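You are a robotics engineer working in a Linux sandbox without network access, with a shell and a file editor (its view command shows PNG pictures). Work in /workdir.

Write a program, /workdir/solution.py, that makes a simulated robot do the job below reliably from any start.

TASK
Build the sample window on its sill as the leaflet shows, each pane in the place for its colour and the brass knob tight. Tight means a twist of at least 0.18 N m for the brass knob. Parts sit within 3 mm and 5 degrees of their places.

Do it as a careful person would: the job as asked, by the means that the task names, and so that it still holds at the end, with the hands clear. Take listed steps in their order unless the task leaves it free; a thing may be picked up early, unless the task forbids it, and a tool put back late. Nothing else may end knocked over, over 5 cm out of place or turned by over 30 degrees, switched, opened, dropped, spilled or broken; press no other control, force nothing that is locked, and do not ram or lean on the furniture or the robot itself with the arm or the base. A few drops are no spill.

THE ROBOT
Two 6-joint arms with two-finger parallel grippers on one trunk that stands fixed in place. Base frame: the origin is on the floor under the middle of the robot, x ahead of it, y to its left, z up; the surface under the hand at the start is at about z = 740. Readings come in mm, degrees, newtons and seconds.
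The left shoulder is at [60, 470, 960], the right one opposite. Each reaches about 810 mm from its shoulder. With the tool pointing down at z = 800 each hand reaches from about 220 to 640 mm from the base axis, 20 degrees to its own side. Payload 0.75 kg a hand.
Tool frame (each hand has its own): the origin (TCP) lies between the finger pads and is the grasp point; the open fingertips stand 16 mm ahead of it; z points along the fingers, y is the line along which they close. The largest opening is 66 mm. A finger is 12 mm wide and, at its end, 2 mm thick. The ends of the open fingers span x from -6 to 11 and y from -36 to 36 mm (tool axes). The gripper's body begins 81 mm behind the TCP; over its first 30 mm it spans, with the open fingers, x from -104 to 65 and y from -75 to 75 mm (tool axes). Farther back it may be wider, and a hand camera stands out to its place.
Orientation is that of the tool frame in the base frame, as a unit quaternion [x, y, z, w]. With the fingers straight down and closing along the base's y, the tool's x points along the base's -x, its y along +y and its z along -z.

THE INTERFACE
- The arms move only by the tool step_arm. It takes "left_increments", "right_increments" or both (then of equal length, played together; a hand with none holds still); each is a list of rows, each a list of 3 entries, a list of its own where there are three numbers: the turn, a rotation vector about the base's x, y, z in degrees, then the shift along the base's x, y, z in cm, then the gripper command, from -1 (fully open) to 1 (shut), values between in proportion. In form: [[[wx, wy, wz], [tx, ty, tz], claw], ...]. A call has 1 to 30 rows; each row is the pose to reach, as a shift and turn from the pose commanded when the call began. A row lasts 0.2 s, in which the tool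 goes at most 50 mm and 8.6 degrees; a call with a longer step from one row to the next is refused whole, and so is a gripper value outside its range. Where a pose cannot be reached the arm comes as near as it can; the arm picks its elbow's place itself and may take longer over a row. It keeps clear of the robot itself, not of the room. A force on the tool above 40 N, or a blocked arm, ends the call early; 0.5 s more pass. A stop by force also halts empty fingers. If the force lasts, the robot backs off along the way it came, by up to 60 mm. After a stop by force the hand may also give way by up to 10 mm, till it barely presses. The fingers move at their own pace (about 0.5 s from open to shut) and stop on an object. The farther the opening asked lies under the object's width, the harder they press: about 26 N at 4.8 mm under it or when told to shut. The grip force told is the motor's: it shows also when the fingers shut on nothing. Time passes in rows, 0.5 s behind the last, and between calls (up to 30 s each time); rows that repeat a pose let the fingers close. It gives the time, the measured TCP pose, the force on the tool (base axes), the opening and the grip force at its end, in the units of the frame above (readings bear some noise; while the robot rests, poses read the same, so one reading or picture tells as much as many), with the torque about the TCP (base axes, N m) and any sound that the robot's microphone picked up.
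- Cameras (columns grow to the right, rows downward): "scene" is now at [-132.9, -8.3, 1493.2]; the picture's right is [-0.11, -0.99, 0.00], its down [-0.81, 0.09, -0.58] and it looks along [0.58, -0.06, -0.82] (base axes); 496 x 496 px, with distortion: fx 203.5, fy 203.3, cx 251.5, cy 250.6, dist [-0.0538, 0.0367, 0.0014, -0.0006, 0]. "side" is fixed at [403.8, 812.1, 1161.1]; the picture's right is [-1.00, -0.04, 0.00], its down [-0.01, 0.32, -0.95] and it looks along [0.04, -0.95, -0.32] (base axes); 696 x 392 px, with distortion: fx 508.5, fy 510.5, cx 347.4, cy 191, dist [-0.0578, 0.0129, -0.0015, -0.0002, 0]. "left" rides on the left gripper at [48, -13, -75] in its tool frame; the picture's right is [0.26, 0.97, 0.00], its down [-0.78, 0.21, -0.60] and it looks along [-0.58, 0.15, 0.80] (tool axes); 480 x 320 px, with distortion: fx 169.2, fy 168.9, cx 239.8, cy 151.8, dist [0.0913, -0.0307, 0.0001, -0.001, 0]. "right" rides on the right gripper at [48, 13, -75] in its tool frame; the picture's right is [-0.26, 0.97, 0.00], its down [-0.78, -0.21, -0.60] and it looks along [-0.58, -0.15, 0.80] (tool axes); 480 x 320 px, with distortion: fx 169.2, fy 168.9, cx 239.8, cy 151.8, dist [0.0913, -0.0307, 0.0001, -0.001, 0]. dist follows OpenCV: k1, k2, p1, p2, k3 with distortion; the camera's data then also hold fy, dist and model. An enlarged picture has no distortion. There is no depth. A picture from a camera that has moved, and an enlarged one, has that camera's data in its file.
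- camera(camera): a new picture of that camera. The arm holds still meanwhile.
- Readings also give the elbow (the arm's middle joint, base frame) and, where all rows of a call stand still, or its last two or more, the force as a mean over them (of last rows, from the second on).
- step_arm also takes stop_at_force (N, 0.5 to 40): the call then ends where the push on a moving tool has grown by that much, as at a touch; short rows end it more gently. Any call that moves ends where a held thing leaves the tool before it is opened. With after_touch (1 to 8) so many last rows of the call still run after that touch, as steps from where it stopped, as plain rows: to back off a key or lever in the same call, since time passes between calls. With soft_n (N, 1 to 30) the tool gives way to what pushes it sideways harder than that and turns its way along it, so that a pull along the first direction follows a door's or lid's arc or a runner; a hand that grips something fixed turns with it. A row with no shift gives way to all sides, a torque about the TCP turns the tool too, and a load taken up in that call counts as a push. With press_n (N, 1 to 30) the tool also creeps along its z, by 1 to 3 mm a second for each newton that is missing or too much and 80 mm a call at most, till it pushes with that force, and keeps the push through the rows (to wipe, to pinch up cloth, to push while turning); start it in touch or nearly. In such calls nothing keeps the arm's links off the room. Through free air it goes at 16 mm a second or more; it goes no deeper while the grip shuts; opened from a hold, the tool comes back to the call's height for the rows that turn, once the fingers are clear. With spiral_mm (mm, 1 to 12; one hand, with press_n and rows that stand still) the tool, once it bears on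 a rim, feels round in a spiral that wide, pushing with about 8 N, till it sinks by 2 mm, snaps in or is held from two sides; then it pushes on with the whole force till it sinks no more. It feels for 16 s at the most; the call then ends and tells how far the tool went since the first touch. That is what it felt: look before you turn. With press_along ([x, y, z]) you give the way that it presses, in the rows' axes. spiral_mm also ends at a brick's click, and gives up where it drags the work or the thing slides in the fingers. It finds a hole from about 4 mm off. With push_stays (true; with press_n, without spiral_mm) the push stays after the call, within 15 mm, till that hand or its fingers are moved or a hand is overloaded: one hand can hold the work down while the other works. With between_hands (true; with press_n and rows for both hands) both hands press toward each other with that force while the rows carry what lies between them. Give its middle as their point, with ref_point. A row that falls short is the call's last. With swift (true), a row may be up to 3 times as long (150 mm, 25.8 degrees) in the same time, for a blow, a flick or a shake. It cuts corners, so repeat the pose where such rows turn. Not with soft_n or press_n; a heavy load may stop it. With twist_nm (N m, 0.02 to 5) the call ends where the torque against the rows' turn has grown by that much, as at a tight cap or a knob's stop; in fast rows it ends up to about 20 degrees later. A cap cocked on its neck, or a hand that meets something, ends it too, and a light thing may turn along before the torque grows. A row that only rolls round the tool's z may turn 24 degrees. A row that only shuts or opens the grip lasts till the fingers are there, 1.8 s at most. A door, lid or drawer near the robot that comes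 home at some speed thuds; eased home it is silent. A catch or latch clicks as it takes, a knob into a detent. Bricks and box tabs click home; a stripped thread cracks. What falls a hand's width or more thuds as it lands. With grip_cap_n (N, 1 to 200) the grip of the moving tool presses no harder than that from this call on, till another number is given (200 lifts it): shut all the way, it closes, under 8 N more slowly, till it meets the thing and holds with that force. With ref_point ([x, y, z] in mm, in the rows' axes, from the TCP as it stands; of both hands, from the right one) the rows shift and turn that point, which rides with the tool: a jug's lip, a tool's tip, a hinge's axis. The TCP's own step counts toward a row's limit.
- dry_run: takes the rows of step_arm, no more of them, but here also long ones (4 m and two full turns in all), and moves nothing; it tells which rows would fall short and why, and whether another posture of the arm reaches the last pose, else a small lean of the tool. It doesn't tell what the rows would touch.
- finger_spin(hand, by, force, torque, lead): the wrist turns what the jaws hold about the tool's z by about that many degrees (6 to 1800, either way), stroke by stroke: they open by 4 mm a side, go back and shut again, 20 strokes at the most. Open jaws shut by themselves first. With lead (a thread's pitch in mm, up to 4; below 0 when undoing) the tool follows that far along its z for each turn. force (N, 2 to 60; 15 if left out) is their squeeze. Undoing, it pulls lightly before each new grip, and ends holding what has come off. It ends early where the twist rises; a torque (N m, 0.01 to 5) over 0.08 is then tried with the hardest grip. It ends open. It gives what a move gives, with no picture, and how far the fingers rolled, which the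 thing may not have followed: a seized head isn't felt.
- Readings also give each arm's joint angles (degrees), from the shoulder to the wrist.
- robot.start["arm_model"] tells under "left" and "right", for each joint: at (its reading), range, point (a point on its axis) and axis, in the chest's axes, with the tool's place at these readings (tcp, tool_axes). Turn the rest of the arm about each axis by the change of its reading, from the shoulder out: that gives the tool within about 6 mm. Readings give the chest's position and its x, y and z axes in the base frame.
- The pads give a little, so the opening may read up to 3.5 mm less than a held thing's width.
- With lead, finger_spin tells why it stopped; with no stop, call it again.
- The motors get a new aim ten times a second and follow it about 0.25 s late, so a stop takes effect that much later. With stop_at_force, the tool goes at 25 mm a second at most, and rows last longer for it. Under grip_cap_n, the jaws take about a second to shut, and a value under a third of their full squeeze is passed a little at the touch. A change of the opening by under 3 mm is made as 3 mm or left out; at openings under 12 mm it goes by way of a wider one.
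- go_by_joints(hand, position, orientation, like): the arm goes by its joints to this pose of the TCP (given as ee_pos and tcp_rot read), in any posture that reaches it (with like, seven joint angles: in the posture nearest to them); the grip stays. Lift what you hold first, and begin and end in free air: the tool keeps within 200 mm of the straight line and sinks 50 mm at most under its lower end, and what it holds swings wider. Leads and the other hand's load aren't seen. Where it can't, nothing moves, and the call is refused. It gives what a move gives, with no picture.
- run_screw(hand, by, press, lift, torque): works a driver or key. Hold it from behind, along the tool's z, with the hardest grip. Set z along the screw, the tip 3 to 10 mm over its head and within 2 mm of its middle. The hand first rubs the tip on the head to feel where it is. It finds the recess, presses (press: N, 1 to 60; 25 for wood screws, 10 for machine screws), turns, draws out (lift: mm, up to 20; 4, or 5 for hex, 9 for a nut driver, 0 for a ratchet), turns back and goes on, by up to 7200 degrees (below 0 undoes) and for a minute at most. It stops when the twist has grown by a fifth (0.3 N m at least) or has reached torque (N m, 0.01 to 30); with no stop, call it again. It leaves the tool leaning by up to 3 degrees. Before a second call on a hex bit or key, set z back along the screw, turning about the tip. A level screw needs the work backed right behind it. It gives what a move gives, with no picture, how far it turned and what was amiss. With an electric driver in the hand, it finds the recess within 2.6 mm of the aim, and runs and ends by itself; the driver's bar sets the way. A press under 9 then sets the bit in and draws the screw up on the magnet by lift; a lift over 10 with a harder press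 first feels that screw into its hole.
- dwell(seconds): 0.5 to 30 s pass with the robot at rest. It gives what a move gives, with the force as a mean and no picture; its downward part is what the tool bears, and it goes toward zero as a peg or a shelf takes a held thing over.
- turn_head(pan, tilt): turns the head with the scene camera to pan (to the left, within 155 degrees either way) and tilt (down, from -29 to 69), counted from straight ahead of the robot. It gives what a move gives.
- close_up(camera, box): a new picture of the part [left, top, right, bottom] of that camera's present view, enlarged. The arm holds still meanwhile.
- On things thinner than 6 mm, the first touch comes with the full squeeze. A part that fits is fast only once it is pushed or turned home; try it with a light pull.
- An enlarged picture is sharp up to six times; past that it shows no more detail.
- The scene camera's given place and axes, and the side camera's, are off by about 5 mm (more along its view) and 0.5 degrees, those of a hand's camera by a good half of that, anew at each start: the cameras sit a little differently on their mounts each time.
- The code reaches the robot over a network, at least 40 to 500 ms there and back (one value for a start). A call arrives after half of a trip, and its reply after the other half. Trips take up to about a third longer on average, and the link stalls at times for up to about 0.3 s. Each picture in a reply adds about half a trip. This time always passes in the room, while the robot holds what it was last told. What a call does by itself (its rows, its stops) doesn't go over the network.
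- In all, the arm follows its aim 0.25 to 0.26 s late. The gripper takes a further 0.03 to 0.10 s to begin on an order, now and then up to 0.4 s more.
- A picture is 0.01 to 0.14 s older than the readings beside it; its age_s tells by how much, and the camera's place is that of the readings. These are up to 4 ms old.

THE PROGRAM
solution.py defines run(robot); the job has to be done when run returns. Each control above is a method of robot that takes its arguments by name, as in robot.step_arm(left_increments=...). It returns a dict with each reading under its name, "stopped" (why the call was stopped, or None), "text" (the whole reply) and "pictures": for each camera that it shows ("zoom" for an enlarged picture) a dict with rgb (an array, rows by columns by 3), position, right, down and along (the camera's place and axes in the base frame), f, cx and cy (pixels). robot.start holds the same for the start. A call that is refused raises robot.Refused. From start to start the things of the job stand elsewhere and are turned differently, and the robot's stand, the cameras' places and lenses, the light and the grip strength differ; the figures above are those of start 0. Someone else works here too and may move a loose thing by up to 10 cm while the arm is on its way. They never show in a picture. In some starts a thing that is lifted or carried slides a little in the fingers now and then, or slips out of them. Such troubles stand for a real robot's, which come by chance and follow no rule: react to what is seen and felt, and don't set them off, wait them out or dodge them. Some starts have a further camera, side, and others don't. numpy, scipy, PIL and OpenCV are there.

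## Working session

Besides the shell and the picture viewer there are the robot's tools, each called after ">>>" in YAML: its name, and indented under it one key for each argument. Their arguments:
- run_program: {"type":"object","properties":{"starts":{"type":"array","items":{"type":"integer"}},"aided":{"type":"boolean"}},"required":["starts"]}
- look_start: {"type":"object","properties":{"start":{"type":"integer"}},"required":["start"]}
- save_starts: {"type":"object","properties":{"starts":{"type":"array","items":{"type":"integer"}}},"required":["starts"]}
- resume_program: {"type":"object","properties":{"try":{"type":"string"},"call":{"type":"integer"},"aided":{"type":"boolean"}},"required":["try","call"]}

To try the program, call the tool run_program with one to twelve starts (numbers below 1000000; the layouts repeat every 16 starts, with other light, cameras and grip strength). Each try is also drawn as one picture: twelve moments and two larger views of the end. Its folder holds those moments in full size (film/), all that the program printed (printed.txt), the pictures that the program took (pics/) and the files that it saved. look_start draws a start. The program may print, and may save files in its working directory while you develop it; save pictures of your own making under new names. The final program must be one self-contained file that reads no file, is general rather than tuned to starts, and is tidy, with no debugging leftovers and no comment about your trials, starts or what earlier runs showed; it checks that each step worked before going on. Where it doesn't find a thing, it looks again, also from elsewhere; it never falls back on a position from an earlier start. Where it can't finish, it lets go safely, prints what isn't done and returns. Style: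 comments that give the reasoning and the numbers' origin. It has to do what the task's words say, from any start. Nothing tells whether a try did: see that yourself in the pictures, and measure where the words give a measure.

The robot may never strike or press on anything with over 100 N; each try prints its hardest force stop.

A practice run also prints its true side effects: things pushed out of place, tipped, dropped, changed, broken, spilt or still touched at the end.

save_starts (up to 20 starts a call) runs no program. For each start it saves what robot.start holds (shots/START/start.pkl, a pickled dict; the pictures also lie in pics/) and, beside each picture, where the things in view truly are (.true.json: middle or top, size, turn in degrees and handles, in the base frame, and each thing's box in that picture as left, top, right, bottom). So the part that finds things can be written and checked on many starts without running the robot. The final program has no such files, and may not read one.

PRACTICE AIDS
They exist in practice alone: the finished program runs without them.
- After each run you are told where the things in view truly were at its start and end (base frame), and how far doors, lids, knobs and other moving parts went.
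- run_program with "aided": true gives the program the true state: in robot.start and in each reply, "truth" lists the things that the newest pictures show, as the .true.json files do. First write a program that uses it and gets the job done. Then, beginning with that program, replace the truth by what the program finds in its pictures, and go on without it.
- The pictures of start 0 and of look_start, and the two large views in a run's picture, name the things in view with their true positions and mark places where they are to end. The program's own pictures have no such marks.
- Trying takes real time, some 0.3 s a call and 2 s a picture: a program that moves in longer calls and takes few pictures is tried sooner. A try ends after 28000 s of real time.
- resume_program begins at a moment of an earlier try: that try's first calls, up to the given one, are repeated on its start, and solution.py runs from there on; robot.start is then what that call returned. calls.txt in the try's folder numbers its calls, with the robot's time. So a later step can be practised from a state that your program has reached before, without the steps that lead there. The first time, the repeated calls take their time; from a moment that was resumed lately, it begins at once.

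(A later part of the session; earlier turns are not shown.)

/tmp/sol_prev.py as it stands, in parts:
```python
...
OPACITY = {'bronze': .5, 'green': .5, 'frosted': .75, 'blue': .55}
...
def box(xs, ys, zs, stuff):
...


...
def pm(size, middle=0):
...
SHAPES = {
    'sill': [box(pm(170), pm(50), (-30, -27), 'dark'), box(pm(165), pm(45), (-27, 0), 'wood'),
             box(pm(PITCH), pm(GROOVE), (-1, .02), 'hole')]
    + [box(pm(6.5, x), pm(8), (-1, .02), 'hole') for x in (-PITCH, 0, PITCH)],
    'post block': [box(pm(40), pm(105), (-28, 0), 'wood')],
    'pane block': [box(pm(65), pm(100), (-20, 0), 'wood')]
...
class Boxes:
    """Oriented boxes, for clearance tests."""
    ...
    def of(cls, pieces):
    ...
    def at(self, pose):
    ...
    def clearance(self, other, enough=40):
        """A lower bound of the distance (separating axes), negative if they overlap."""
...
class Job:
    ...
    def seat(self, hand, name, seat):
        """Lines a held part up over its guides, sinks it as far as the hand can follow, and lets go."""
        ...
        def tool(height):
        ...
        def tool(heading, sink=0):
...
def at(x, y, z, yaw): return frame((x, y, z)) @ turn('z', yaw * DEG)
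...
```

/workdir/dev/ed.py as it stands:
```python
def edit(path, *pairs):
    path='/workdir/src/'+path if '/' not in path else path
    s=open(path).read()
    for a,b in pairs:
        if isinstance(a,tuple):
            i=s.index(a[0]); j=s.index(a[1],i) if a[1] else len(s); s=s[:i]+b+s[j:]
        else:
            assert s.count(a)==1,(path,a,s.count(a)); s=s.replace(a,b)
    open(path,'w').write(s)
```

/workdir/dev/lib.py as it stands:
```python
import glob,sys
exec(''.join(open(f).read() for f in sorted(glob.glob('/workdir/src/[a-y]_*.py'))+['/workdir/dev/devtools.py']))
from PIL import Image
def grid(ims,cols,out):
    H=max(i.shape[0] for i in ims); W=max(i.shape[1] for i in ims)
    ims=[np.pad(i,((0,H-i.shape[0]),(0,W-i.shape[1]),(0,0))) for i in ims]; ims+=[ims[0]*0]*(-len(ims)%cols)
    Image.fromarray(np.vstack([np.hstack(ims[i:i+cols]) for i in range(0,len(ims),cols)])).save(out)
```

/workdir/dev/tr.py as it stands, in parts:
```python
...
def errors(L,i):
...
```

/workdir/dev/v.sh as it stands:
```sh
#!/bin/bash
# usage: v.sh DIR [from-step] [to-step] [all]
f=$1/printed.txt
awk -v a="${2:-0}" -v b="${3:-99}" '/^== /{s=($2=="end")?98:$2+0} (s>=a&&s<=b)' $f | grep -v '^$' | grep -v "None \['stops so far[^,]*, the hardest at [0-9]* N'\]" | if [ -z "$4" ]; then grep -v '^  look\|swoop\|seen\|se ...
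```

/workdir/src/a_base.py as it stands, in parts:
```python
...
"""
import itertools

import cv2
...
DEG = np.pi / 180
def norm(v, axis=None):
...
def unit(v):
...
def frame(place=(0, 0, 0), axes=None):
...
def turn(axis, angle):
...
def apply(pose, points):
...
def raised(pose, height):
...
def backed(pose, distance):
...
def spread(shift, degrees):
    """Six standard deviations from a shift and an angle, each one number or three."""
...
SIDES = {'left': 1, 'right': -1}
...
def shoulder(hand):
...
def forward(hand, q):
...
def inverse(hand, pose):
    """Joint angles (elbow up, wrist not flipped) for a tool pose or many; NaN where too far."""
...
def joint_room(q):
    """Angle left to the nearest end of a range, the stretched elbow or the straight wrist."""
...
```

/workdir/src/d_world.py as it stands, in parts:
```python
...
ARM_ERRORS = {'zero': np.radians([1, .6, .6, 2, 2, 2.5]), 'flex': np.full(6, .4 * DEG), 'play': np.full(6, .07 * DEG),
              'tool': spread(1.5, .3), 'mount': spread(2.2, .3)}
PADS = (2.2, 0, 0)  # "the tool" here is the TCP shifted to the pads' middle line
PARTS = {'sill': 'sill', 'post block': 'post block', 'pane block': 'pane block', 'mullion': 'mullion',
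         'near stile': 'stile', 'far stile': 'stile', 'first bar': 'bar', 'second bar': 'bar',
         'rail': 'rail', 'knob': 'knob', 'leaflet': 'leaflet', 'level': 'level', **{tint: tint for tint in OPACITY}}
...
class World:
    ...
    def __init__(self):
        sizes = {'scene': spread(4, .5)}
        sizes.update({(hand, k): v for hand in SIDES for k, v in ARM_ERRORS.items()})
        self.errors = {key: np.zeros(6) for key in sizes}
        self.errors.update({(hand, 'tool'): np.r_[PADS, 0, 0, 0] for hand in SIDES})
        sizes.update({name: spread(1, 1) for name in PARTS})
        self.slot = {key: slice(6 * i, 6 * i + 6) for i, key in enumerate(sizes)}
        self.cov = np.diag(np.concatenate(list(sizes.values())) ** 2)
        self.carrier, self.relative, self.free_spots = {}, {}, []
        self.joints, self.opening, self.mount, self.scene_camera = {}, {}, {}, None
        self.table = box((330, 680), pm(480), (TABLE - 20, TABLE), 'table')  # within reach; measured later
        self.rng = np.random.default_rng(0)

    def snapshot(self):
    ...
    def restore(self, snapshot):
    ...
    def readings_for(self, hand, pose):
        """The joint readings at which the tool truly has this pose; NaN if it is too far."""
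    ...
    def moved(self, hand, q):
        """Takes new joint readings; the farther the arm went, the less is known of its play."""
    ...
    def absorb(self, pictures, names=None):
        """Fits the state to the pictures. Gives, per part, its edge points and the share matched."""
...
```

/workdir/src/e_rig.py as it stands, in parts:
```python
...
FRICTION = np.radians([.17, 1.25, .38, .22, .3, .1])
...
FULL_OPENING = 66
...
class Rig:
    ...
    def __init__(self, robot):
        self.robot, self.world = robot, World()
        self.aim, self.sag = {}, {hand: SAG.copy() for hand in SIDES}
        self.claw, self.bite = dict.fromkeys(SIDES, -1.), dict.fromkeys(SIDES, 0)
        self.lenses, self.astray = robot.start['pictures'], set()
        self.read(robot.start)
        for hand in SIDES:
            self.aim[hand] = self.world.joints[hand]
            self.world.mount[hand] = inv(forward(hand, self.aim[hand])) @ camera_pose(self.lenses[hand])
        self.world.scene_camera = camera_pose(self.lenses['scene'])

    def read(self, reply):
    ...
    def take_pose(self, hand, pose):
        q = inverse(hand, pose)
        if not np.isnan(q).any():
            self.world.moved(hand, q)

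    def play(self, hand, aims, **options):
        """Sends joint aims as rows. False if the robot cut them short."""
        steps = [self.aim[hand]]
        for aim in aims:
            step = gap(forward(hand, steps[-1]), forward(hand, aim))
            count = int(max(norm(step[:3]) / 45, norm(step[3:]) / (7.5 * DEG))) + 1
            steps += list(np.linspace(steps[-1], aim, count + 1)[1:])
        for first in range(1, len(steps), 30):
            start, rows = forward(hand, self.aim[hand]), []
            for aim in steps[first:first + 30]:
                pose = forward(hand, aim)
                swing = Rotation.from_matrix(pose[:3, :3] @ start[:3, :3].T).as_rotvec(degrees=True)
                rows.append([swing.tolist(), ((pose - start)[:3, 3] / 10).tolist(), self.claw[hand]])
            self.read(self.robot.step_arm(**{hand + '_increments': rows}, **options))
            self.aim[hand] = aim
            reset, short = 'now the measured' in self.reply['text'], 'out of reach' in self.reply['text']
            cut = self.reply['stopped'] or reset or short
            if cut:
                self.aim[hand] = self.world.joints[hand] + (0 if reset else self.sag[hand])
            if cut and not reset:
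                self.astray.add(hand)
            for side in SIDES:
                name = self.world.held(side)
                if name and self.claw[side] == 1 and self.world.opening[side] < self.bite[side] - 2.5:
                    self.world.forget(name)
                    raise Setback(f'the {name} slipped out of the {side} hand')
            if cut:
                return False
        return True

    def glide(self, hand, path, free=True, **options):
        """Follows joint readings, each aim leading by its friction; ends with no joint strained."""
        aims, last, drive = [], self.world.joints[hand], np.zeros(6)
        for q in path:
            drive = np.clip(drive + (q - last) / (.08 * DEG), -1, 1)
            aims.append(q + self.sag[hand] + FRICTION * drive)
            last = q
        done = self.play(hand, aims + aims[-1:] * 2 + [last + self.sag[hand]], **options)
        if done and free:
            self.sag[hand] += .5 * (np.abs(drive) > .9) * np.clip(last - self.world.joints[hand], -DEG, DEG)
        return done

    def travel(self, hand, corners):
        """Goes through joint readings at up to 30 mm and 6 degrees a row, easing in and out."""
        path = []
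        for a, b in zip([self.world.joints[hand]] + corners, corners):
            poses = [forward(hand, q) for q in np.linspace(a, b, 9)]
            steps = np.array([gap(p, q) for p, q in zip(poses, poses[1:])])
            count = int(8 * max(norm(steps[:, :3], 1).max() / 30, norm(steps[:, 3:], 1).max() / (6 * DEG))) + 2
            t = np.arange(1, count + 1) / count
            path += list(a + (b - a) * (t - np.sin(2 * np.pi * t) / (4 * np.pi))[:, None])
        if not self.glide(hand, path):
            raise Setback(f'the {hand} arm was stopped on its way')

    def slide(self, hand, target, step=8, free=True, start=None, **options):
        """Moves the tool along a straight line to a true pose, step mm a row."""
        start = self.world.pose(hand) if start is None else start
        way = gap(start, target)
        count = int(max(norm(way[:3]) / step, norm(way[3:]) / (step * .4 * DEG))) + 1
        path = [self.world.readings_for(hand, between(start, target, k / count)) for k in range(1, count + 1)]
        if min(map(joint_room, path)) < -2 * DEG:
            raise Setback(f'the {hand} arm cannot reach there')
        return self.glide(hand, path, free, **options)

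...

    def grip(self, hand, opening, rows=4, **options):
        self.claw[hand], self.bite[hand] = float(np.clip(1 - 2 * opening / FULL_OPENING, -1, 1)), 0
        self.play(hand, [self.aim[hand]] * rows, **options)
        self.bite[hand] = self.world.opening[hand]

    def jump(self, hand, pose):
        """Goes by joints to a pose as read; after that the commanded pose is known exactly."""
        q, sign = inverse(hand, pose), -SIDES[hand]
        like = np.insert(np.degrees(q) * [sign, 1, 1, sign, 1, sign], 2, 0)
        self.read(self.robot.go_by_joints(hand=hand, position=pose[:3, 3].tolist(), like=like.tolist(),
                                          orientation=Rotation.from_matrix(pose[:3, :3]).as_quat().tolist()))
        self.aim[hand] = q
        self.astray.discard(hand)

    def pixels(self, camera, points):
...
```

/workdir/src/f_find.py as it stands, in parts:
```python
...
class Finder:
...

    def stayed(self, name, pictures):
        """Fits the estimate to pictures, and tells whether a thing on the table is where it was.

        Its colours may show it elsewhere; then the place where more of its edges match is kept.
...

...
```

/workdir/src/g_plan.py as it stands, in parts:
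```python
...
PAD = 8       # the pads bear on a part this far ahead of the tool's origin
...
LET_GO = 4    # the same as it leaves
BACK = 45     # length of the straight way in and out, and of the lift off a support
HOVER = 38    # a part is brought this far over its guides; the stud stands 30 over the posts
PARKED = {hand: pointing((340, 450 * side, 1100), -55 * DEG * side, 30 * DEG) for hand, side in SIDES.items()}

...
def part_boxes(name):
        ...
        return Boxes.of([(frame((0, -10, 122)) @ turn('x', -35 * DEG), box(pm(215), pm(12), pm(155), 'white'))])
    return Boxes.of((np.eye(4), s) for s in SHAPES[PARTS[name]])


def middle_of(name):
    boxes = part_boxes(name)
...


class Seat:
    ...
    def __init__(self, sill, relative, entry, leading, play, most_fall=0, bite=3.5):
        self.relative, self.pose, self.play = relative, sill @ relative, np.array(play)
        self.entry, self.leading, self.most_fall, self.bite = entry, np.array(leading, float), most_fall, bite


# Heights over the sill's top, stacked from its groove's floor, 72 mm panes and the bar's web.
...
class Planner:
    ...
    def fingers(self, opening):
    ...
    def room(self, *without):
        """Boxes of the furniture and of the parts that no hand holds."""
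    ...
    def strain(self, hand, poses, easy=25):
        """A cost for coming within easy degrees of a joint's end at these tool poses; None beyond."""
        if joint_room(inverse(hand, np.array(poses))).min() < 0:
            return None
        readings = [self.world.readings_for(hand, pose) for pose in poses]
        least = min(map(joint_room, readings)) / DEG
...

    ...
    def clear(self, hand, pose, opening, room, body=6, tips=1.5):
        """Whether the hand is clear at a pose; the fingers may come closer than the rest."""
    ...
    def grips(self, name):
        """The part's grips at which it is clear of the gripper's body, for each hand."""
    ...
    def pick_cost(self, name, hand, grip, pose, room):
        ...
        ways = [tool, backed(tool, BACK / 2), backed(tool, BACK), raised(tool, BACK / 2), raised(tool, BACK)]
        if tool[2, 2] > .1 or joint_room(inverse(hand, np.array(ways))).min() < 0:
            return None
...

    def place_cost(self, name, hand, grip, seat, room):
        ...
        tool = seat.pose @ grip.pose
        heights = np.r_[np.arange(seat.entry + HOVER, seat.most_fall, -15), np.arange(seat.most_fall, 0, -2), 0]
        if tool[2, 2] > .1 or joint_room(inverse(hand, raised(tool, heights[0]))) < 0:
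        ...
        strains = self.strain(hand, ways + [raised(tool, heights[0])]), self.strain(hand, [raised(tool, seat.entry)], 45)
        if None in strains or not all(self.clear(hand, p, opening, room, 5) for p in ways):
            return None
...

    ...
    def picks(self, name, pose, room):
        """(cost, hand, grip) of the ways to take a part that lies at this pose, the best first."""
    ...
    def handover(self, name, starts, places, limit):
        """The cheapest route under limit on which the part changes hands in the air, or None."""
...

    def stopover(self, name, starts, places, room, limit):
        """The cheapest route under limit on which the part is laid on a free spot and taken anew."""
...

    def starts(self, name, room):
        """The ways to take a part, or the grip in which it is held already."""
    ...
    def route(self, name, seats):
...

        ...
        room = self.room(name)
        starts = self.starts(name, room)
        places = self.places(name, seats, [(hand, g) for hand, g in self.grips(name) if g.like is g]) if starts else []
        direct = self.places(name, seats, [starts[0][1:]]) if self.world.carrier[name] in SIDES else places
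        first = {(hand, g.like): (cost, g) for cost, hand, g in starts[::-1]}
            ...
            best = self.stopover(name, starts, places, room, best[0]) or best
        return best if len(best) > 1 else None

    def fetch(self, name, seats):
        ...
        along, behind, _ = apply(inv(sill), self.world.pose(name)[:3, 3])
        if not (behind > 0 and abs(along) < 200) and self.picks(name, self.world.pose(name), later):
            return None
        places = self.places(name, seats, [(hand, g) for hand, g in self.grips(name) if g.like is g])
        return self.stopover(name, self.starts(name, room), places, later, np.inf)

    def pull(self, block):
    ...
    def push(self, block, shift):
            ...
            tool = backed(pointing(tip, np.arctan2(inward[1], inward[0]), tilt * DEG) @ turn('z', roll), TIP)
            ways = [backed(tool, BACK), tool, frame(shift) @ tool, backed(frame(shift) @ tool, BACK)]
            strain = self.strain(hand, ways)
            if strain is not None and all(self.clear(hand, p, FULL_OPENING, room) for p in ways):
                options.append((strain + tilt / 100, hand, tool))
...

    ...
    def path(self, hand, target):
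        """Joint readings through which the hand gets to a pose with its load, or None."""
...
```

```bash
cd /workdir; grep -H "HUNG" runs/02[4-7]*/printed.txt | cut -c1-200; echo; grep -h "   left" runs/02[5-7]*/printed.txt | wc -l; grep -c MISSED runs/02[5-7]*/printed.txt; ls -ld --time-style=full-iso runs/02[5-8]*/printed.txt | awk '{print $6,$7,$9}'; cat dev/plantest.py; cat dev/layouts.py | cut -c1-250 | head -30
```

```text
98
runs/025_start32/printed.txt:1
runs/025_start33/printed.txt:0
runs/025_start34/printed.txt:0
runs/025_start35/printed.txt:6
runs/026_start34/printed.txt:0
runs/027_start36/printed.txt:8
runs/027_start37/printed.txt:0
runs/027_start38/printed.txt:0
runs/027_start39/printed.txt:1
runs/027_start40/printed.txt:3
runs/027_start41/printed.txt:0
runs/027_start42/printed.txt:0
runs/027_start43/printed.txt:0
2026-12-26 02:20:46.530555702 runs/025_start32/printed.txt
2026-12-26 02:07:54.602523143 runs/025_start33/printed.txt
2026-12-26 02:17:45.910548083 runs/025_start34/printed.txt
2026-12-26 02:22:29.766560056 runs/025_start35/printed.txt
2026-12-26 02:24:28.178565050 runs/026_start34/printed.txt
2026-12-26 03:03:18.846663354 runs/027_start36/printed.txt
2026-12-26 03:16:41.114697192 runs/027_start37/printed.txt
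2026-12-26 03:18:27.062701661 runs/027_start38/printed.txt
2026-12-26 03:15:49.998695036 runs/027_start39/printed.txt
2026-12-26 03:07:36.134674206 runs/027_start40/printed.txt
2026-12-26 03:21:25.046709168 runs/027_start41/printed.txt
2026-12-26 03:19:58.206705505 runs/027_start42/printed.txt
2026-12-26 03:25:06.126718493 runs/027_start43/printed.txt
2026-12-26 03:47:51.790776094 runs/028_start42/printed.txt
exec(open('/workdir/dev/lib.py').read()); exec(open('/workdir/dev/layouts.py').read())
def nominal():
    w=World()
    w.mount={'left':frame((48.3,-12.8,-74.9),Rotation.from_rotvec([-31.1565,-24.0002,72.4496],degrees=True).as_matrix()),'right':frame((48.3,12.8,-74.9),Rotation.from_rotvec([-25.6783,-33.39,100.8111],degrees=True).as_matrix())}
    for h in SIDES: w.joints[h]=inverse(h,PARKED[h]); w.opening[h]=66
    return w
def desc(hand,g,pose):
    T=pose@g.pose; c=apply(g.pose,(0,0,PAD))
    return '%s w%d at(%d,%d) tilt %d az %d cam%s'%(hand[0].upper(),g.width,round(c[0]),round(c[2]),round(np.degrees(np.arccos(np.clip(-T[2,2],-1,1)))),round(np.degrees(np.arctan2(T[1,2],T[0,2]))),'up' if T[2,0]>.05 else 'dn' if T[2,0]<-.05 else '')
if __name__=='__main__':
  usable={}
  for k in map(int,sys.argv[1:]):
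    w=nominal(); from_layout(w,k); P=Planner(w); P.usable=usable; print('layout',k,LAY[k][0]); done=set(); back=None
    for name in (*BARS,'rail','knob'):
        t=time.time(); r=P.fetch(name,[s for ns,x,z in STEPS if name in ns for s in seats_for(w.pose('sill'),name,x,z)])
        if r: print('  fetch %s %.1fs'%(name,time.time()-t),desc(r[1],r[2],w.pose(name)),w.pose(name)[:2,3],'->',r[3][1][:2,3]); w.put(name,None,r[3][1],spread(1,1))
    for block in ('post block','pane block'):
        t=time.time(); r=P.pull(block)
        if r:
            print('  pull %.1fs'%(time.time()-t),block,r[0],desc(r[1],r[2],w.pose(r[0])),r[3],round(norm(r[3]))); w.relative[block]=frame(r[3])@w.pose(block); back=(block,-r[3])
    for names,x,z in STEPS:
        t=time.time(); rs={n:P.route(n,seats_for(w.pose('sill'),n,x,z)) for n in names if n not in done}
        name=min(rs,key=lambda n:rs[n][0] if rs[n] else 1e9); done.add(name); seats=seats_for(w.pose('sill'),name,x,z); out=''; r=rs[name]; c0=r and r[0]
        for it in range(4):
            if it: r=P.route(name,seats)
            if r is None: out+=' NO ROUTE (%d picks)'%(len(P.starts(name,P.room(name)))); break
            _,hand,g,act=r
            if w.carrier[name] not in SIDES: out+=' pick '+desc(hand,g,w.pose(name))
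            if act[0]=='seat':
                gg=g.like; q=inverse(hand,raised(act[1].pose@gg.pose,act[1].entry))/DEG
                out+=' | seat '+desc(hand,gg,act[1].pose)+' fall %d q3 %d q5 %d'%(act[2],q[2],q[4]); break
            if act[0]=='pass': out+=' | pass(up %.1f)'%act[1][2,2]; w.put(name,OTHER[hand],inv(act[2].pose),spread(1,1)); w.opening[OTHER[hand]]=act[2].width-1
            if act[0]=='rest': out+=' | rest %s'%act[1][:2,3]; w.put(name,None,act[1],spread(1,1))
        w.put(name,"sill",seats[0].relative,spread(1,1)); w.opening={h:66 for h in SIDES}
        print('  %-10s %4.1fs c%.1f'%(name,time.time()-t,c0 or 0),out,flush=True)
    if back: r=P.push(*back); print('  push back',r and desc(r[0],Grip(np.eye(4),0),r[1]))
    s=P.strokes(w.pose('knob')[:3,3]); print('  strokes',desc(s[0],s[1],np.eye(4)),round((s[2]-s[3])/DEG))
# sill, post block, pane block, rail, bar, bar, knob
LAY = {
0:((525,-10),(577,264,-80),(538,-294,-88),(427,-16,-96),(359,83,-92),(336,-92,-134),(412,176)),
1:((475,-60),(419,223,-96),(529,-334,-90),(381,-78,-86),(340,367,-174),(294,-259,122),(287,2)),
2:((475,40),(476,344,-97),(443,-257,-93),(339,7,-84),(248,105,88),(247,-49,95),(307,211)),
3:((525,-60),(583,254,-60),(511,-403,-66),(418,-72,-90),(299,-149,-97),(365,-93,-94),(400,-264)),
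4:((425,40),(427,298,-82),(416,-286,-89),(300,27,-93),(315,415,-7),(362,-162,180),(538,20)),
5:((525,-60),(567,198,-108),(543,-409,-123),(420,-93,-85),(386,156,-84),(346,-315,36),(359,-22)),
6:((425,90),(395,352,-72),(374,-254,-90),(311,98,-94),(229,68,78),(322,-133,23),(551,77)),
7:((475,-110),(503,176,-73),(546,-413,-72),(361,-74,92),(282,-97,-77),(582,-158,-100),(573,4)),
8:((575,-60),(487,247,-104),(609,-345,-97),(457,-20,-94),(401,106,87),(380,-116,-102),(677,-183)),
9:((525,-110),(436,206,-103),(600,-453,-67),(410,-112,-99),(629,-88,98),(438,-549,-83),(392,-370)),
10:((425,-10),(327,303,-67),(418,-357,-83),(302,-6,-86),(581,205,-51),(272,-196,-2),(544,-69)),
11:((525,90),(406,405,-93),(585,-192.5,-80),(416,110,-98),(314,232,114),(400,-129,0),(636,255)),
12:((575,40),(661,342,-112),(591,-260,-57),(480,85,-92),(395,82,143),(397,-151,24),(393,-22)),
13:((425,40),(503,328,-93),(399,-296,-65),(312,104,94),(234,22,-116),(559,-126,40),(326,410)),
14:((425,90),(326,369,-73),(469,-211,-116),(306,116,-92),(570,310,-128),(310,-134,-87),(228,-188)),
15:((575,-10),(583,312,-74),(626,-323,-80),(464,-103,91),(387,123,-123),(402,-252,-72),(392,-44))}
def layout_poses(k):
    s,pb,nb,r,b1,b2,kn=LAY[k%16]; P={}
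    P['sill']=at(*s,770,-90); P['post block']=B=at(*pb[:2],768,pb[2]); P['pane block']=N=at(*nb[:2],760,nb[2])
    P['near stile']=B@at(0,-70,0,180); P['mullion']=B; P['far stile']=B@at(0,70,0,0)
    for c,y in zip(('bronze','green','frosted','blue'),(-75,-25,25,75)): P[c]=N@at(0,y,21,0)
    P['rail']=at(*r[:2],749,r[2]); P['first bar']=at(*b1[:2],748,b1[2]); P['second bar']=at(*b2[:2],748,b2[2]); P['knob']=at(*kn,740,0)
    return P
def from_layout(world,k):
    P=layout_poses(k); sx,sy=LAY[k%16][0]
    for n,T in P.items():
        b='post block' if n in ('near stile','mullion','far stile') else 'pane block' if n in OPACITY else None
        if b: world.put(n,b,inv(P[b])@T,spread((.6,.6,.3),(.7,.7,1)))
```

```bash
cd /workdir; (python3 dev/plantest.py 8 12 > /tmp/p1.txt 2>&1 &) ; python3 dev/plantest.py 15 > /tmp/p2.txt 2>&1; sleep 45; cat /tmp/p1.txt /tmp/p2.txt | cut -c1-220; dev/v.sh runs/027_start40 5 | head -70
```

```text
layout 8 (575, -60)
  fetch knob 4.4s R w27 at(0,20) tilt 35 az 30 camdn [ 677. -183.] -> [ 450. -260.]
  pull 4.3s pane block bronze R w5 at(0,28) tilt 0 az -97 cam [-19.85   2.44  -0.  ] 20
  mullion     3.8s c4.5  pick L w26 at(0,132) tilt 30 az -14 camup | pass(up 1.0) | seat R w26 at(0,60) tilt 50 az 0 camup fall 0 q3 63 q5 44
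  far stile   3.1s c2.3  pick L w26 at(0,85) tilt 30 az -14 camdn | seat L w26 at(0,85) tilt 30 az 0 camdn fall 0 q3 40 q5 64
  near stile  3.0s c3.3  pick L w26 at(0,35) tilt 60 az -14 camup | pass(up 0.9) | seat R w26 at(0,132) tilt 20 az 0 camdn fall 0 q3 60 q5 65
  bronze      1.7s c7.7  pick R w5 at(0,28) tilt 40 az 83 camup | seat R w5 at(0,28) tilt 40 az 90 camup fall 81 q3 40 q5 78
  frosted     1.2s c13.4  pick R w5 at(0,28) tilt 70 az 83 camdn | seat R w5 at(0,28) tilt 70 az 90 camdn fall 101 q3 35 q5 62
  second bar  5.8s c11.9  pick R w20 at(34,8) tilt 5 az 78 camup | pass(up 0.9) | seat L w20 at(-17,8) tilt 60 az -90 camdn fall 72 q3 39 q5 62
  first bar   4.1s c5.7  pick R w20 at(0,8) tilt 35 az 87 camdn | seat R w20 at(0,8) tilt 35 az 90 camdn fall 46 q3 43 q5 74
  green       1.9s c2.3  pick R w5 at(0,28) tilt 40 az 83 camup | seat R w5 at(0,28) tilt 40 az 90 camup fall 0 q3 40 q5 78
  blue        1.4s c10.8  pick R w5 at(0,28) tilt 30 az 83 camup | pass(up 0.6) | seat L w5 at(-42,28) tilt 60 az -90 camup fall 30 q3 41 q5 66
  rail        2.7s c6.8  pick R w28 at(40,4) tilt 40 az 86 camup | seat R w28 at(40,4) tilt 40 az 90 camup fall 0 q3 38 q5 75
  knob        6.2s c1.3  pick R w27 at(0,20) tilt 35 az 90 camdn | seat R w27 at(0,20) tilt 35 az 45 camdn fall 0 q3 51 q5 53
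  push back R w0 at(0,8) tilt 5 az -7 camdn
  strokes R w27 at(0,16) tilt 50 az 0 camdn 100
layout 12 (575, 40)
  pull 4.7s pane block bronze R w5 at(0,28) tilt 0 az -57 cam [-33.55 -21.79  -0.  ] 40
  mullion     1.5s c2.7  pick L w26 at(0,132) tilt 40 az -22 camup | seat L w26 at(0,132) tilt 40 az 0 camup fall 0 q3 39 q5 63
  near stile  2.8s c1.2  pick L w24 at(0,132) tilt 30 az 68 camup | seat L w24 at(0,132) tilt 30 az -90 camup fall 0 q3 49 q5 75
  far stile   2.0s c4.3  pick L w26 at(0,132) tilt 40 az -22 camdn | pass(up 1.0) | seat R w26 at(0,60) tilt 50 az 0 camup fall 0 q3 70 q5 40
  bronze      1.4s c12.1  pick R w5 at(-21,28) tilt 60 az -57 camup | seat R w5 at(-21,28) tilt 60 az 90 camup fall 109 q3 41 q5 66
  frosted     2.7s c11.6  pick R w5 at(-21,28) tilt 40 az -57 camdn | pass(up 1.0) | seat L w5 at(21,28) tilt 40 az -90 camup fall 93 q3 40 q5 78
  first bar   8.0s c7.0  pick L w20 at(0,8) tilt 45 az -37 camdn | seat L w20 at(0,8) tilt 45 az -90 camdn fall 58 q3 49 q5 68
  second bar  3.6s c11.5  pick R w20 at(-34,8) tilt 45 az 24 camdn | seat R w20 at(-34,8) tilt 45 az 90 camdn fall 70 q3 35 q5 70
  green       1.4s c6.8  pick R w5 at(-21,28) tilt 60 az -57 camup | seat R w5 at(-21,28) tilt 60 az 90 camup fall 28 q3 41 q5 66
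  blue        2.1s c8.1  pick R w5 at(-21,28) tilt 20 az -57 camdn | pass(up 1.0) | seat L w5 at(21,28) tilt 60 az -90 camup fall 28 q3 58 q5 69
  rail        5.8s c9.4  pick R w28 at(40,4) tilt 40 az 88 camup | pass(up 1.0) | seat L w28 at(-40,4) tilt 50 az -90 camup fall 0 q3 44 q5 69
layout 15 (575, -10)
  pull 6.5s pane block bronze R w5 at(0,28) tilt 0 az -80 cam [-68.94 -12.16  -0.  ] 70
  mullion     3.3s c5.7  pick L w26 at(0,132) tilt 10 az 16 camup | pass(up 0.9) | seat R w26 at(0,85) tilt 60 az 0 camup fall 0 q3 51 q5 50
  far stile   3.2s c1.2  pick L w26 at(0,85) tilt 30 az 16 camdn | seat L w26 at(0,85) tilt 30 az 0 camdn fall 0 q3 59 q5 54
  near stile  2.8s c3.7  pick L w26 at(0,35) tilt 60 az 16 camup | pass(up 0.9) | seat R w26 at(0,132) tilt 20 az 0 camup fall 0 q3 45 q5 72
  bronze      1.7s c9.3  pick R w5 at(0,28) tilt 50 az 100 camup | seat R w5 at(0,28) tilt 50 az 90 camup fall 93 q3 38 q5 72
  frosted     2.3s c12.6  pick R w5 at(21,28) tilt 30 az 100 camdn | pass(up 1.0) | seat L w5 at(-21,28) tilt 50 az -90 camup fall 101 q3 39 q5 72
  first bar   5.8s c7.5  pick L w20 at(0,8) tilt 50 az -123 camdn | seat L w20 at(0,8) tilt 50 az -90 camdn fall 62 q3 40 q5 66
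  second bar  2.9s c6.7  pick R w20 at(0,8) tilt 45 az 108 camdn | seat R w20 at(0,8) tilt 45 az 90 camdn fall 58 q3 41 q5 69
  green       1.7s c3.9  pick R w5 at(0,28) tilt 50 az 100 camup | seat R w5 at(0,28) tilt 50 az 90 camup fall 12 q3 38 q5 72
  blue        2.0s c8.0  pick R w5 at(21,28) tilt 30 az 100 camdn | pass(up 1.0) | seat L w5 at(-21,28) tilt 50 az -90 camup fall 20 q3 39 q5 72
  rail        5.1s c10.7  pick L w28 at(40,4) tilt 40 az -89 camup | pass(up 1.0) | seat R w28 at(-40,-4) tilt 50 az 90 camup fall 0 q3 36 q5 69
  knob        7.7s c1.9  pick R w27 at(0,20) tilt 45 az 90 camdn | seat R w27 at(0,20) tilt 45 az 45 camdn fall 0 q3 53 q5 39
  push back R w0 at(0,8) tilt 5 az 10 camdn
  strokes R w27 at(0,16) tilt 55 az 0 camdn 85
== 05 (call 78, 157 s)
pull pane block [-19.87   2.27   0.05]
   SHIFTED bronze 0.6286978669356587 0.7758869940135432 [ 0.32  0.78 -0.79 -0.4  -0.02 -0.06]
   pulled [  0.12 -19.61  -0.21  -0.     0.06   0.03]
== 06 (call 98, 192 s)
mullion L w26 at(0,132) tilt 30 az -14 camup pass cost 4.4
mullion R w26 at(0,57) tilt 50 az 89 camup seat cost 2.2
   MISSED
   MISSED
   left [-0.26 -0.45 -0.52  0.06 -0.15  0.2 ] 0.8038361860881282 
== 07 (call 229, 344 s)
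far stile L w26 at(0,85) tilt 30 az -14 camdn seat cost 2.3
   left [ 0.2   0.3   0.09 -0.3   0.01 -0.25] 0.6990559975069723 
== 08 (call 289, 404 s)
near stile L w26 at(0,35) tilt 60 az -14 camup pass cost 3.3
SETBACK the left arm has no free way
near stile L w24 at(0,60) tilt 50 az -104 camup pass cost 3.4
near stile R w23 at(1,130) tilt 30 az 90 camup seat cost 0.9
   left [-0.12 -0.27 -0.26  0.02  0.04 -0.37] 0.8891587713113785 
== 09 (call 379, 513 s)
bronze R w5 at(0,28) tilt 40 az 84 camup seat cost 7.3
   left [-0.21  0.1  -1.13  0.06  0.17  0.05] 0.6259987873987262 
== 10 (call 434, 562 s)
frosted R w5 at(0,28) tilt 70 az 83 camdn seat cost 13.2
   SHIFTED frosted 0.4397516649101345 0.6247510118341495 [-0.36  0.42 -0.6  -0.46  0.35  0.37]
   left [ 0.   -0.06 -0.55  0.03  0.09 -0.08] 0.49248608556997786 
== 11 (call 502, 641 s)
second bar R w20 at(34,8) tilt 10 az 78 camup pass cost 11.5
second bar L w19 at(-16,9) tilt 24 az -123 camup seat cost 8.5
   MISSED
   left [-0.04  0.21  0.65  0.58 -0.   -0.24] 0.8201590881077223 
== 12 (call 603, 758 s)
first bar R w20 at(0,8) tilt 30 az 86 camup seat cost 5.4
   left [-0.33  0.55  0.37  0.22  0.13 -0.13] 0.8610311999545232 
== 13 (call 671, 837 s)
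green R w5 at(0,28) tilt 40 az 82 camup seat cost 1.9
   SHIFTED green 0.3833461269875156 0.5743553555860598 [-0.5  -1.57 -0.81  0.43  0.17 -0.34]
   left [-0.3   0.47  0.54  0.11 -0.28 -0.14] 0.6291554472683443 
== 14 (call 730, 895 s)
blue R w5 at(21,28) tilt 20 az 83 camup pass cost 9.0
SETBACK the blue is out of reach
blue L w5 at(-20,30) tilt 31 az -53 camdn seat cost 5.1
SETBACK the blue cannot be seated as it is held
SETBACK the blue is out of reach
SETBACK the blue is out of reach
SETBACK the blue is out of reach
Traceback (most recent call last):
  File "solution.py", line 2071, in run
    job.at = k; save_state(job, tap, '%02d' % k); job.attempt(*step)
                                                  ~~~~~~~~~~~^^^^^^^
  File "solution.py", line 1947, in attempt
    raise Setback(reason)
<run_path>.Setback: the blue is out of reach
```

```bash
cd /workdir; python3 - <<'P'
import re,glob,numpy as np,collections
S=collections.defaultdict(list)
for f in sorted(glob.glob('runs/02[5-7]*/printed.txt')):
    name=None
    for l in open(f):
        m=re.match(r'(\w[\w ]*?) [LR] w\d+ at',l)
        if m: name=m.group(1).split()[-1]
        m=re.match(r'   left \[(.*)\] ([\d.]+)',l)
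        if m: S[name].append(np.r_[[float(x) for x in m.group(1).split()],float(m.group(2))])
np.set_printoptions(precision=2,suppress=True,linewidth=200)
for n,v in S.items():
    v=np.array(v); print(n,len(v),'max abs',np.abs(v[:,:6]).max(0),'mean z %.2f'%v[:,2].mean(),'shares',np.sort(v[:,6])[:5])
P
grep -h "seen" runs/027_start3[78]/printed.txt | awk '{print $2}' | sort -n | head -12 | tr '\n' ' '; grep -h "  look" runs/027_start{37,38,41}/printed.txt | grep -o "sill [0-9]* [0-9.]*" | awk '$2>100{print $3}' | sort -n | awk '{a[NR]=$1} END{print a[1],a[5],a[int(NR/20)],a[int(NR/2)],NR}'
```

```text
mullion 11 max abs [0.42 1.03 0.62 0.47 0.24 0.72] mean z -0.17 shares [0.71 0.77 0.8  0.8  0.8 ]
stile 21 max abs [0.43 0.52 0.95 0.38 0.17 0.37] mean z -0.05 shares [0.63 0.7  0.72 0.73 0.77]
bronze 10 max abs [0.45 0.34 1.7  0.3  0.2  0.29] mean z -1.29 shares [0.61 0.61 0.63 0.63 0.63]
frosted 10 max abs [0.88 0.2  1.08 0.29 0.62 0.37] mean z -0.58 shares [0.49 0.5  0.54 0.6  0.63]
bar 19 max abs [1.02 0.55 1.13 0.58 0.33 0.28] mean z 0.59 shares [0.82 0.82 0.82 0.83 0.84]
green 9 max abs [0.57 0.5  0.8  0.68 0.38 0.46] mean z 0.40 shares [0.59 0.62 0.63 0.65 0.66]
blue 7 max abs [0.84 0.77 0.62 0.66 0.35 0.55] mean z 0.24 shares [0.5  0.51 0.59 0.63 0.64]
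rail 6 max abs [0.58 0.41 0.9  0.35 0.18 0.25] mean z 0.60 shares [0.89 0.91 0.92 0.93 0.93]
knob 5 max abs [1.08 0.42 1.28 1.29 2.68 0.18] mean z -0.70 shares [0.47 0.51 0.52 0.56 0.58]
0.41 0.45 0.47 0.48 0.48 0.51 0.52 0.53 0.54 0.54 0.61 0.61 0.40 0.42 0.51 0.70 568
```

```bash
cd /workdir; cp -r src dev/src_027; python3 - <<'P'
exec(open('dev/ed.py').read())
edit('a_base.py',('import itertools\n','import contextlib\nimport itertools\n'))
edit('d_world.py',
("'tool': spread(1.5, .3)","'tool': spread(.8, .3)"),
("PADS = (2.2, 0, 0)  # \"the tool\" here is the TCP shifted to the pads' middle line",
 "PADS = np.array([3, 0, -1.5, 0, -.3 * DEG, 0])  # \"the tool\" here is the TCP moved to the pads' middle line"),
("{(hand, 'tool'): np.r_[PADS, 0, 0, 0] for hand in SIDES}","{(hand, 'tool'): PADS.copy() for hand in SIDES}"),
("""        q = inverse(hand, pose)
        for _ in range(4):
            if np.isnan(q).any():
                break
""","""        q = inverse(hand, frame(10 * unit(shoulder(hand) - pose[:3, 3])) @ pose)  # a guess, surer in reach
        for _ in range(5):
            if np.isnan(q).any():
                break
"""))
edit('e_rig.py',
("        self.lenses, self.astray = robot.start['pictures'], set()\n","        self.lenses = robot.start['pictures']\n"),
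(("            reset, short = 'now the measured'","            for side in SIDES:\n                name"),
"""            cut = self.reply['stopped'] or any(s in self.reply['text'] for s in ('now the measured', 'out of reach'))
            if cut:
                # Rows count from the commanded pose, which a cut leaves unknown; so it is set anew.
                self.aim[hand] = self.world.joints[hand] + self.sag[hand]
                with contextlib.suppress(self.robot.Refused):
                    self.jump(hand, forward(hand, self.aim[hand]))
"""),
("        self.astray.discard(hand)\n",""),
(("    def glide(","    def travel("),
'''    def leads(self, hand, path):
        """The aims for a path of joint readings, each ahead by its friction, and that friction's sign."""
        aims, last, drive = [], self.world.joints[hand], np.zeros(6)
        for q in path:
            drive = np.clip(drive + (q - last) / (.08 * DEG), -1, 1)
            aims.append(q + self.sag[hand] + FRICTION * drive)
            last = q
        return aims, drive

    def glide(self, hand, path, free=True):
        """Follows joint readings and ends with no joint strained. free: nothing is touched on the way."""
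        aims, drive = self.leads(hand, path)
        done = self.play(hand, aims + aims[-1:] * 2 + [path[-1] + self.sag[hand]])
        if done and free:
            self.sag[hand] += .5 * (np.abs(drive) > .9) * np.clip(path[-1] - self.world.joints[hand], -DEG, DEG)
        return done

'''),
("start=None, **options):","start=None):"),("self.glide(hand, path, free, **options)","self.glide(hand, path, free)"),
("def play(self, hand, aims, **options):","def play(self, hand, aims):"),("rows}, **options))","rows}))"),
("rows=4, **options):","rows=4):"),("[self.aim[hand]] * rows, **options)","[self.aim[hand]] * rows)"),
)
edit('f_find.py',
("    def stayed(self, name, pictures):",
'''    def lock_on(self, hand, looks):
        """Fits an arm's errors, still degrees wide, to its first looks (lists of pictures).

        The first look may lock on wrong edges. Then under 0.55 of all edges match, else over 0.6,
        so the fit is begun from each look in turn.
        """
        world, before, now, results = self.world, self.world.snapshot(), self.world.joints[hand], []
        for first in range(len(looks)):
            world.restore(before)
            shares = []
            for pictures in looks[first:] + looks[:first]:
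                world.moved(hand, pictures[0]['joints'][hand])
                seen = [v for name, v in world.absorb(pictures).items() if name != hand]
                shares.append(sum(count * share for count, share in seen) / max(1, sum(count for count, _ in seen)))
            world.moved(hand, now)
            results.append((np.mean(shares), world.snapshot()))
            print('   lock', hand, np.array(shares))
            if min(shares) > .58 and np.mean(shares) > .67:
                break
        world.restore(max(results, key=lambda r: r[0])[1])

    def stayed(self, name, pictures):'''))
edit('g_plan.py',
("HOVER = 38    # a part is brought this far over its guides; the stud stands 30 over the posts\n",
 "NEAR = 14     # fine moves begin this far off a guide or a block\n"
 "# A part is first brought here from its guides' mouth: over the stud, which stands 30 over the\n"
 "# posts, and toward the robot, where the reach is easier.\nHOVER = (0, -20, 38)\n"),
("""    return Boxes.of((np.eye(4), s) for s in SHAPES[PARTS[name]])


def middle_of""","""    if name == 'level':  # its ends are seen poorly
        return Boxes.of([(np.eye(4), box(pm(260), pm(17), (0, 57), 'red'))])
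    return Boxes.of((np.eye(4), s) for s in SHAPES[PARTS[name]])


def middle_of"""),
("""        self.entry, self.leading, self.most_fall, self.bite = entry, np.array(leading, float), most_fall, bite
""","""        self.entry, self.leading, self.most_fall, self.bite = entry, np.array(leading, float), most_fall, bite
        self.hover = frame(sill[:3, :3] @ HOVER) @ raised(self.pose, entry)
"""),
("        if joint_room(inverse(hand, np.array(poses))).min() < 0:\n            return None\n        readings","        if hopeless(hand, poses):\n            return None\n        readings"),
("if tool[2, 2] > .1 or joint_room(inverse(hand, np.array(ways))).min() < 0:","if tool[2, 2] > .1 or hopeless(hand, ways):"),
("def middle_of(name):",'''def hopeless(hand, poses):
    """A quick test for tool poses that lie beyond a joint's end by more than the arm's errors."""
    return joint_room(inverse(hand, np.array(poses))).min() < -6 * DEG


def middle_of(name):'''),
(("        heights = np.r_[np.arange(seat.entry + HOVER","        if None in strains"),
"""        if tool[2, 2] > .1 or hopeless(hand, [seat.hover @ grip.pose, raised(tool, seat.entry + NEAR)]):
            return None
        opening, fall, most = grip.width + 2 * LET_GO, np.inf, seat.most_fall + 5 * self.dare * (name in OPACITY)
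        for height in np.r_[np.arange(seat.entry + NEAR, most, -15), np.arange(most, 0, -2), 0]:
            pose = raised(tool, height)
            if (hopeless(hand, [pose]) or not self.clear(hand, pose, opening, room, 5)
                    or self.fingers(grip.width - 1).at(pose).clearance(room) < 2.5 - self.dare / 2
                    or joint_room(self.world.readings_for(hand, pose)) < (6 - self.dare) * DEG):
                break
            fall = height
        if fall > most:
            return None
        ways = [backed(raised(tool, fall), d) for d in (0, BACK / 2, BACK)] + [seat.hover @ grip.pose]
        # Fine moves go astray near a stretched elbow or a straight wrist, so the entry needs more room.
        strains = self.strain(hand, ways), self.strain(hand, [raised(tool, seat.entry)], 45)
"""),
("    def stopover(self, name, starts",'''    def relay(self, name, starts, places):
        """A first hand-over to any grip from which a second one leads to the seat, or None."""
        holder = starts[0][1]
        middles = [(norm(apply(g.pose, (0, 0, PAD)) - middle_of(name)) / 35, hand, g) for hand, g in self.grips(name)
                   if hand != holder and g.like is g]
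        for middle in sorted(middles, key=lambda m: m[0]):
            if (first := self.handover(name, starts[:1], [middle], np.inf)) and self.handover(name, [middle], places, np.inf):
                return first
        return None

    def stopover(self, name, starts'''),
("        return best if len(best) > 1 else None\n","        return best if len(best) > 1 else self.relay(name, starts, places) if places else None\n"),
("""        if not (behind > 0 and abs(along) < 200) and self.picks(name, self.world.pose(name), later):
            return None
""","""        lying = self.world.carrier[name] not in SIDES
        if lying and not (behind > 0 and abs(along) < 200) and self.picks(name, self.world.pose(name), later):
            return None
"""),
("        return self.stopover(name, self.starts(name, room), places, later, np.inf)\n",
"""        starts = self.starts(name, room)
        return self.stopover(name, starts, places, later, np.inf) or not lying and self.stopover(name, starts, None, room, np.inf)
"""),
("            ways = [backed(tool, BACK), tool, frame(shift) @ tool, backed(frame(shift) @ tool, BACK)]\n",
 "            ends = [frame(-NEAR * unit(shift)) @ tool, frame(shift) @ tool]\n            ways = [backed(end, d) for end in ends for d in (0, BACK)]\n"),
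("            if strain is not None and all(self.clear(hand, p, FULL_OPENING, room) for p in ways):","            if strain is not None and all(self.clear(hand, p, FULL_OPENING, room, 10) for p in ways):"),
)
P
grep -n "stopover" -A22 src/g_plan.py | sed -n 1,24p
```

```text
298:    def stopover(self, name, starts, places, room, limit):
299-        """The cheapest route under limit on which the part is laid on a free spot and taken anew."""
300-        boxes, best, tried = part_boxes(name), None, 0
301-        wide, low = Boxes(boxes.middle, boxes.axes, boxes.half + (20, 20, 0)), (boxes.middle - boxes.half)[:, 2].min()
302-        for spot, way in itertools.product(self.world.free_spots, ROUND[::2]):
303-            if not starts or not places or starts[0][0] + places[0][0] + 3 >= limit or best and tried > 150:
304-                break
305-            pose = frame((*spot, TABLE - low)) @ way
306-            if wide.at(raised(pose, 3)).clearance(room, 2) < 2:
307-                continue
308-            tried += 1
309-            puts = ((cost + more, hand, g) for cost, hand, g in starts[:15]
310-                    if (more := self.pick_cost(name, hand, g.like, pose, room)) is not None)
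311-            gets = (cost + more for cost, hand, g, _, _ in places[:15] for spun in ROUND[::2 if name == 'knob' else 24]
312-                    if (more := self.pick_cost(name, hand, g, pose @ spun, room)) is not None)
313-            put = next(puts, None)
314-            cost = put[0] + next(gets, np.inf) + 3 if put else np.inf
315-            if cost < limit:
316-                limit, best = cost, (cost, *put[1:], ('rest', pose))
317-        return best
318-
319-    def starts(self, name, room):
320-        """The ways to take a part, or the grip in which it is held already."""
--
```

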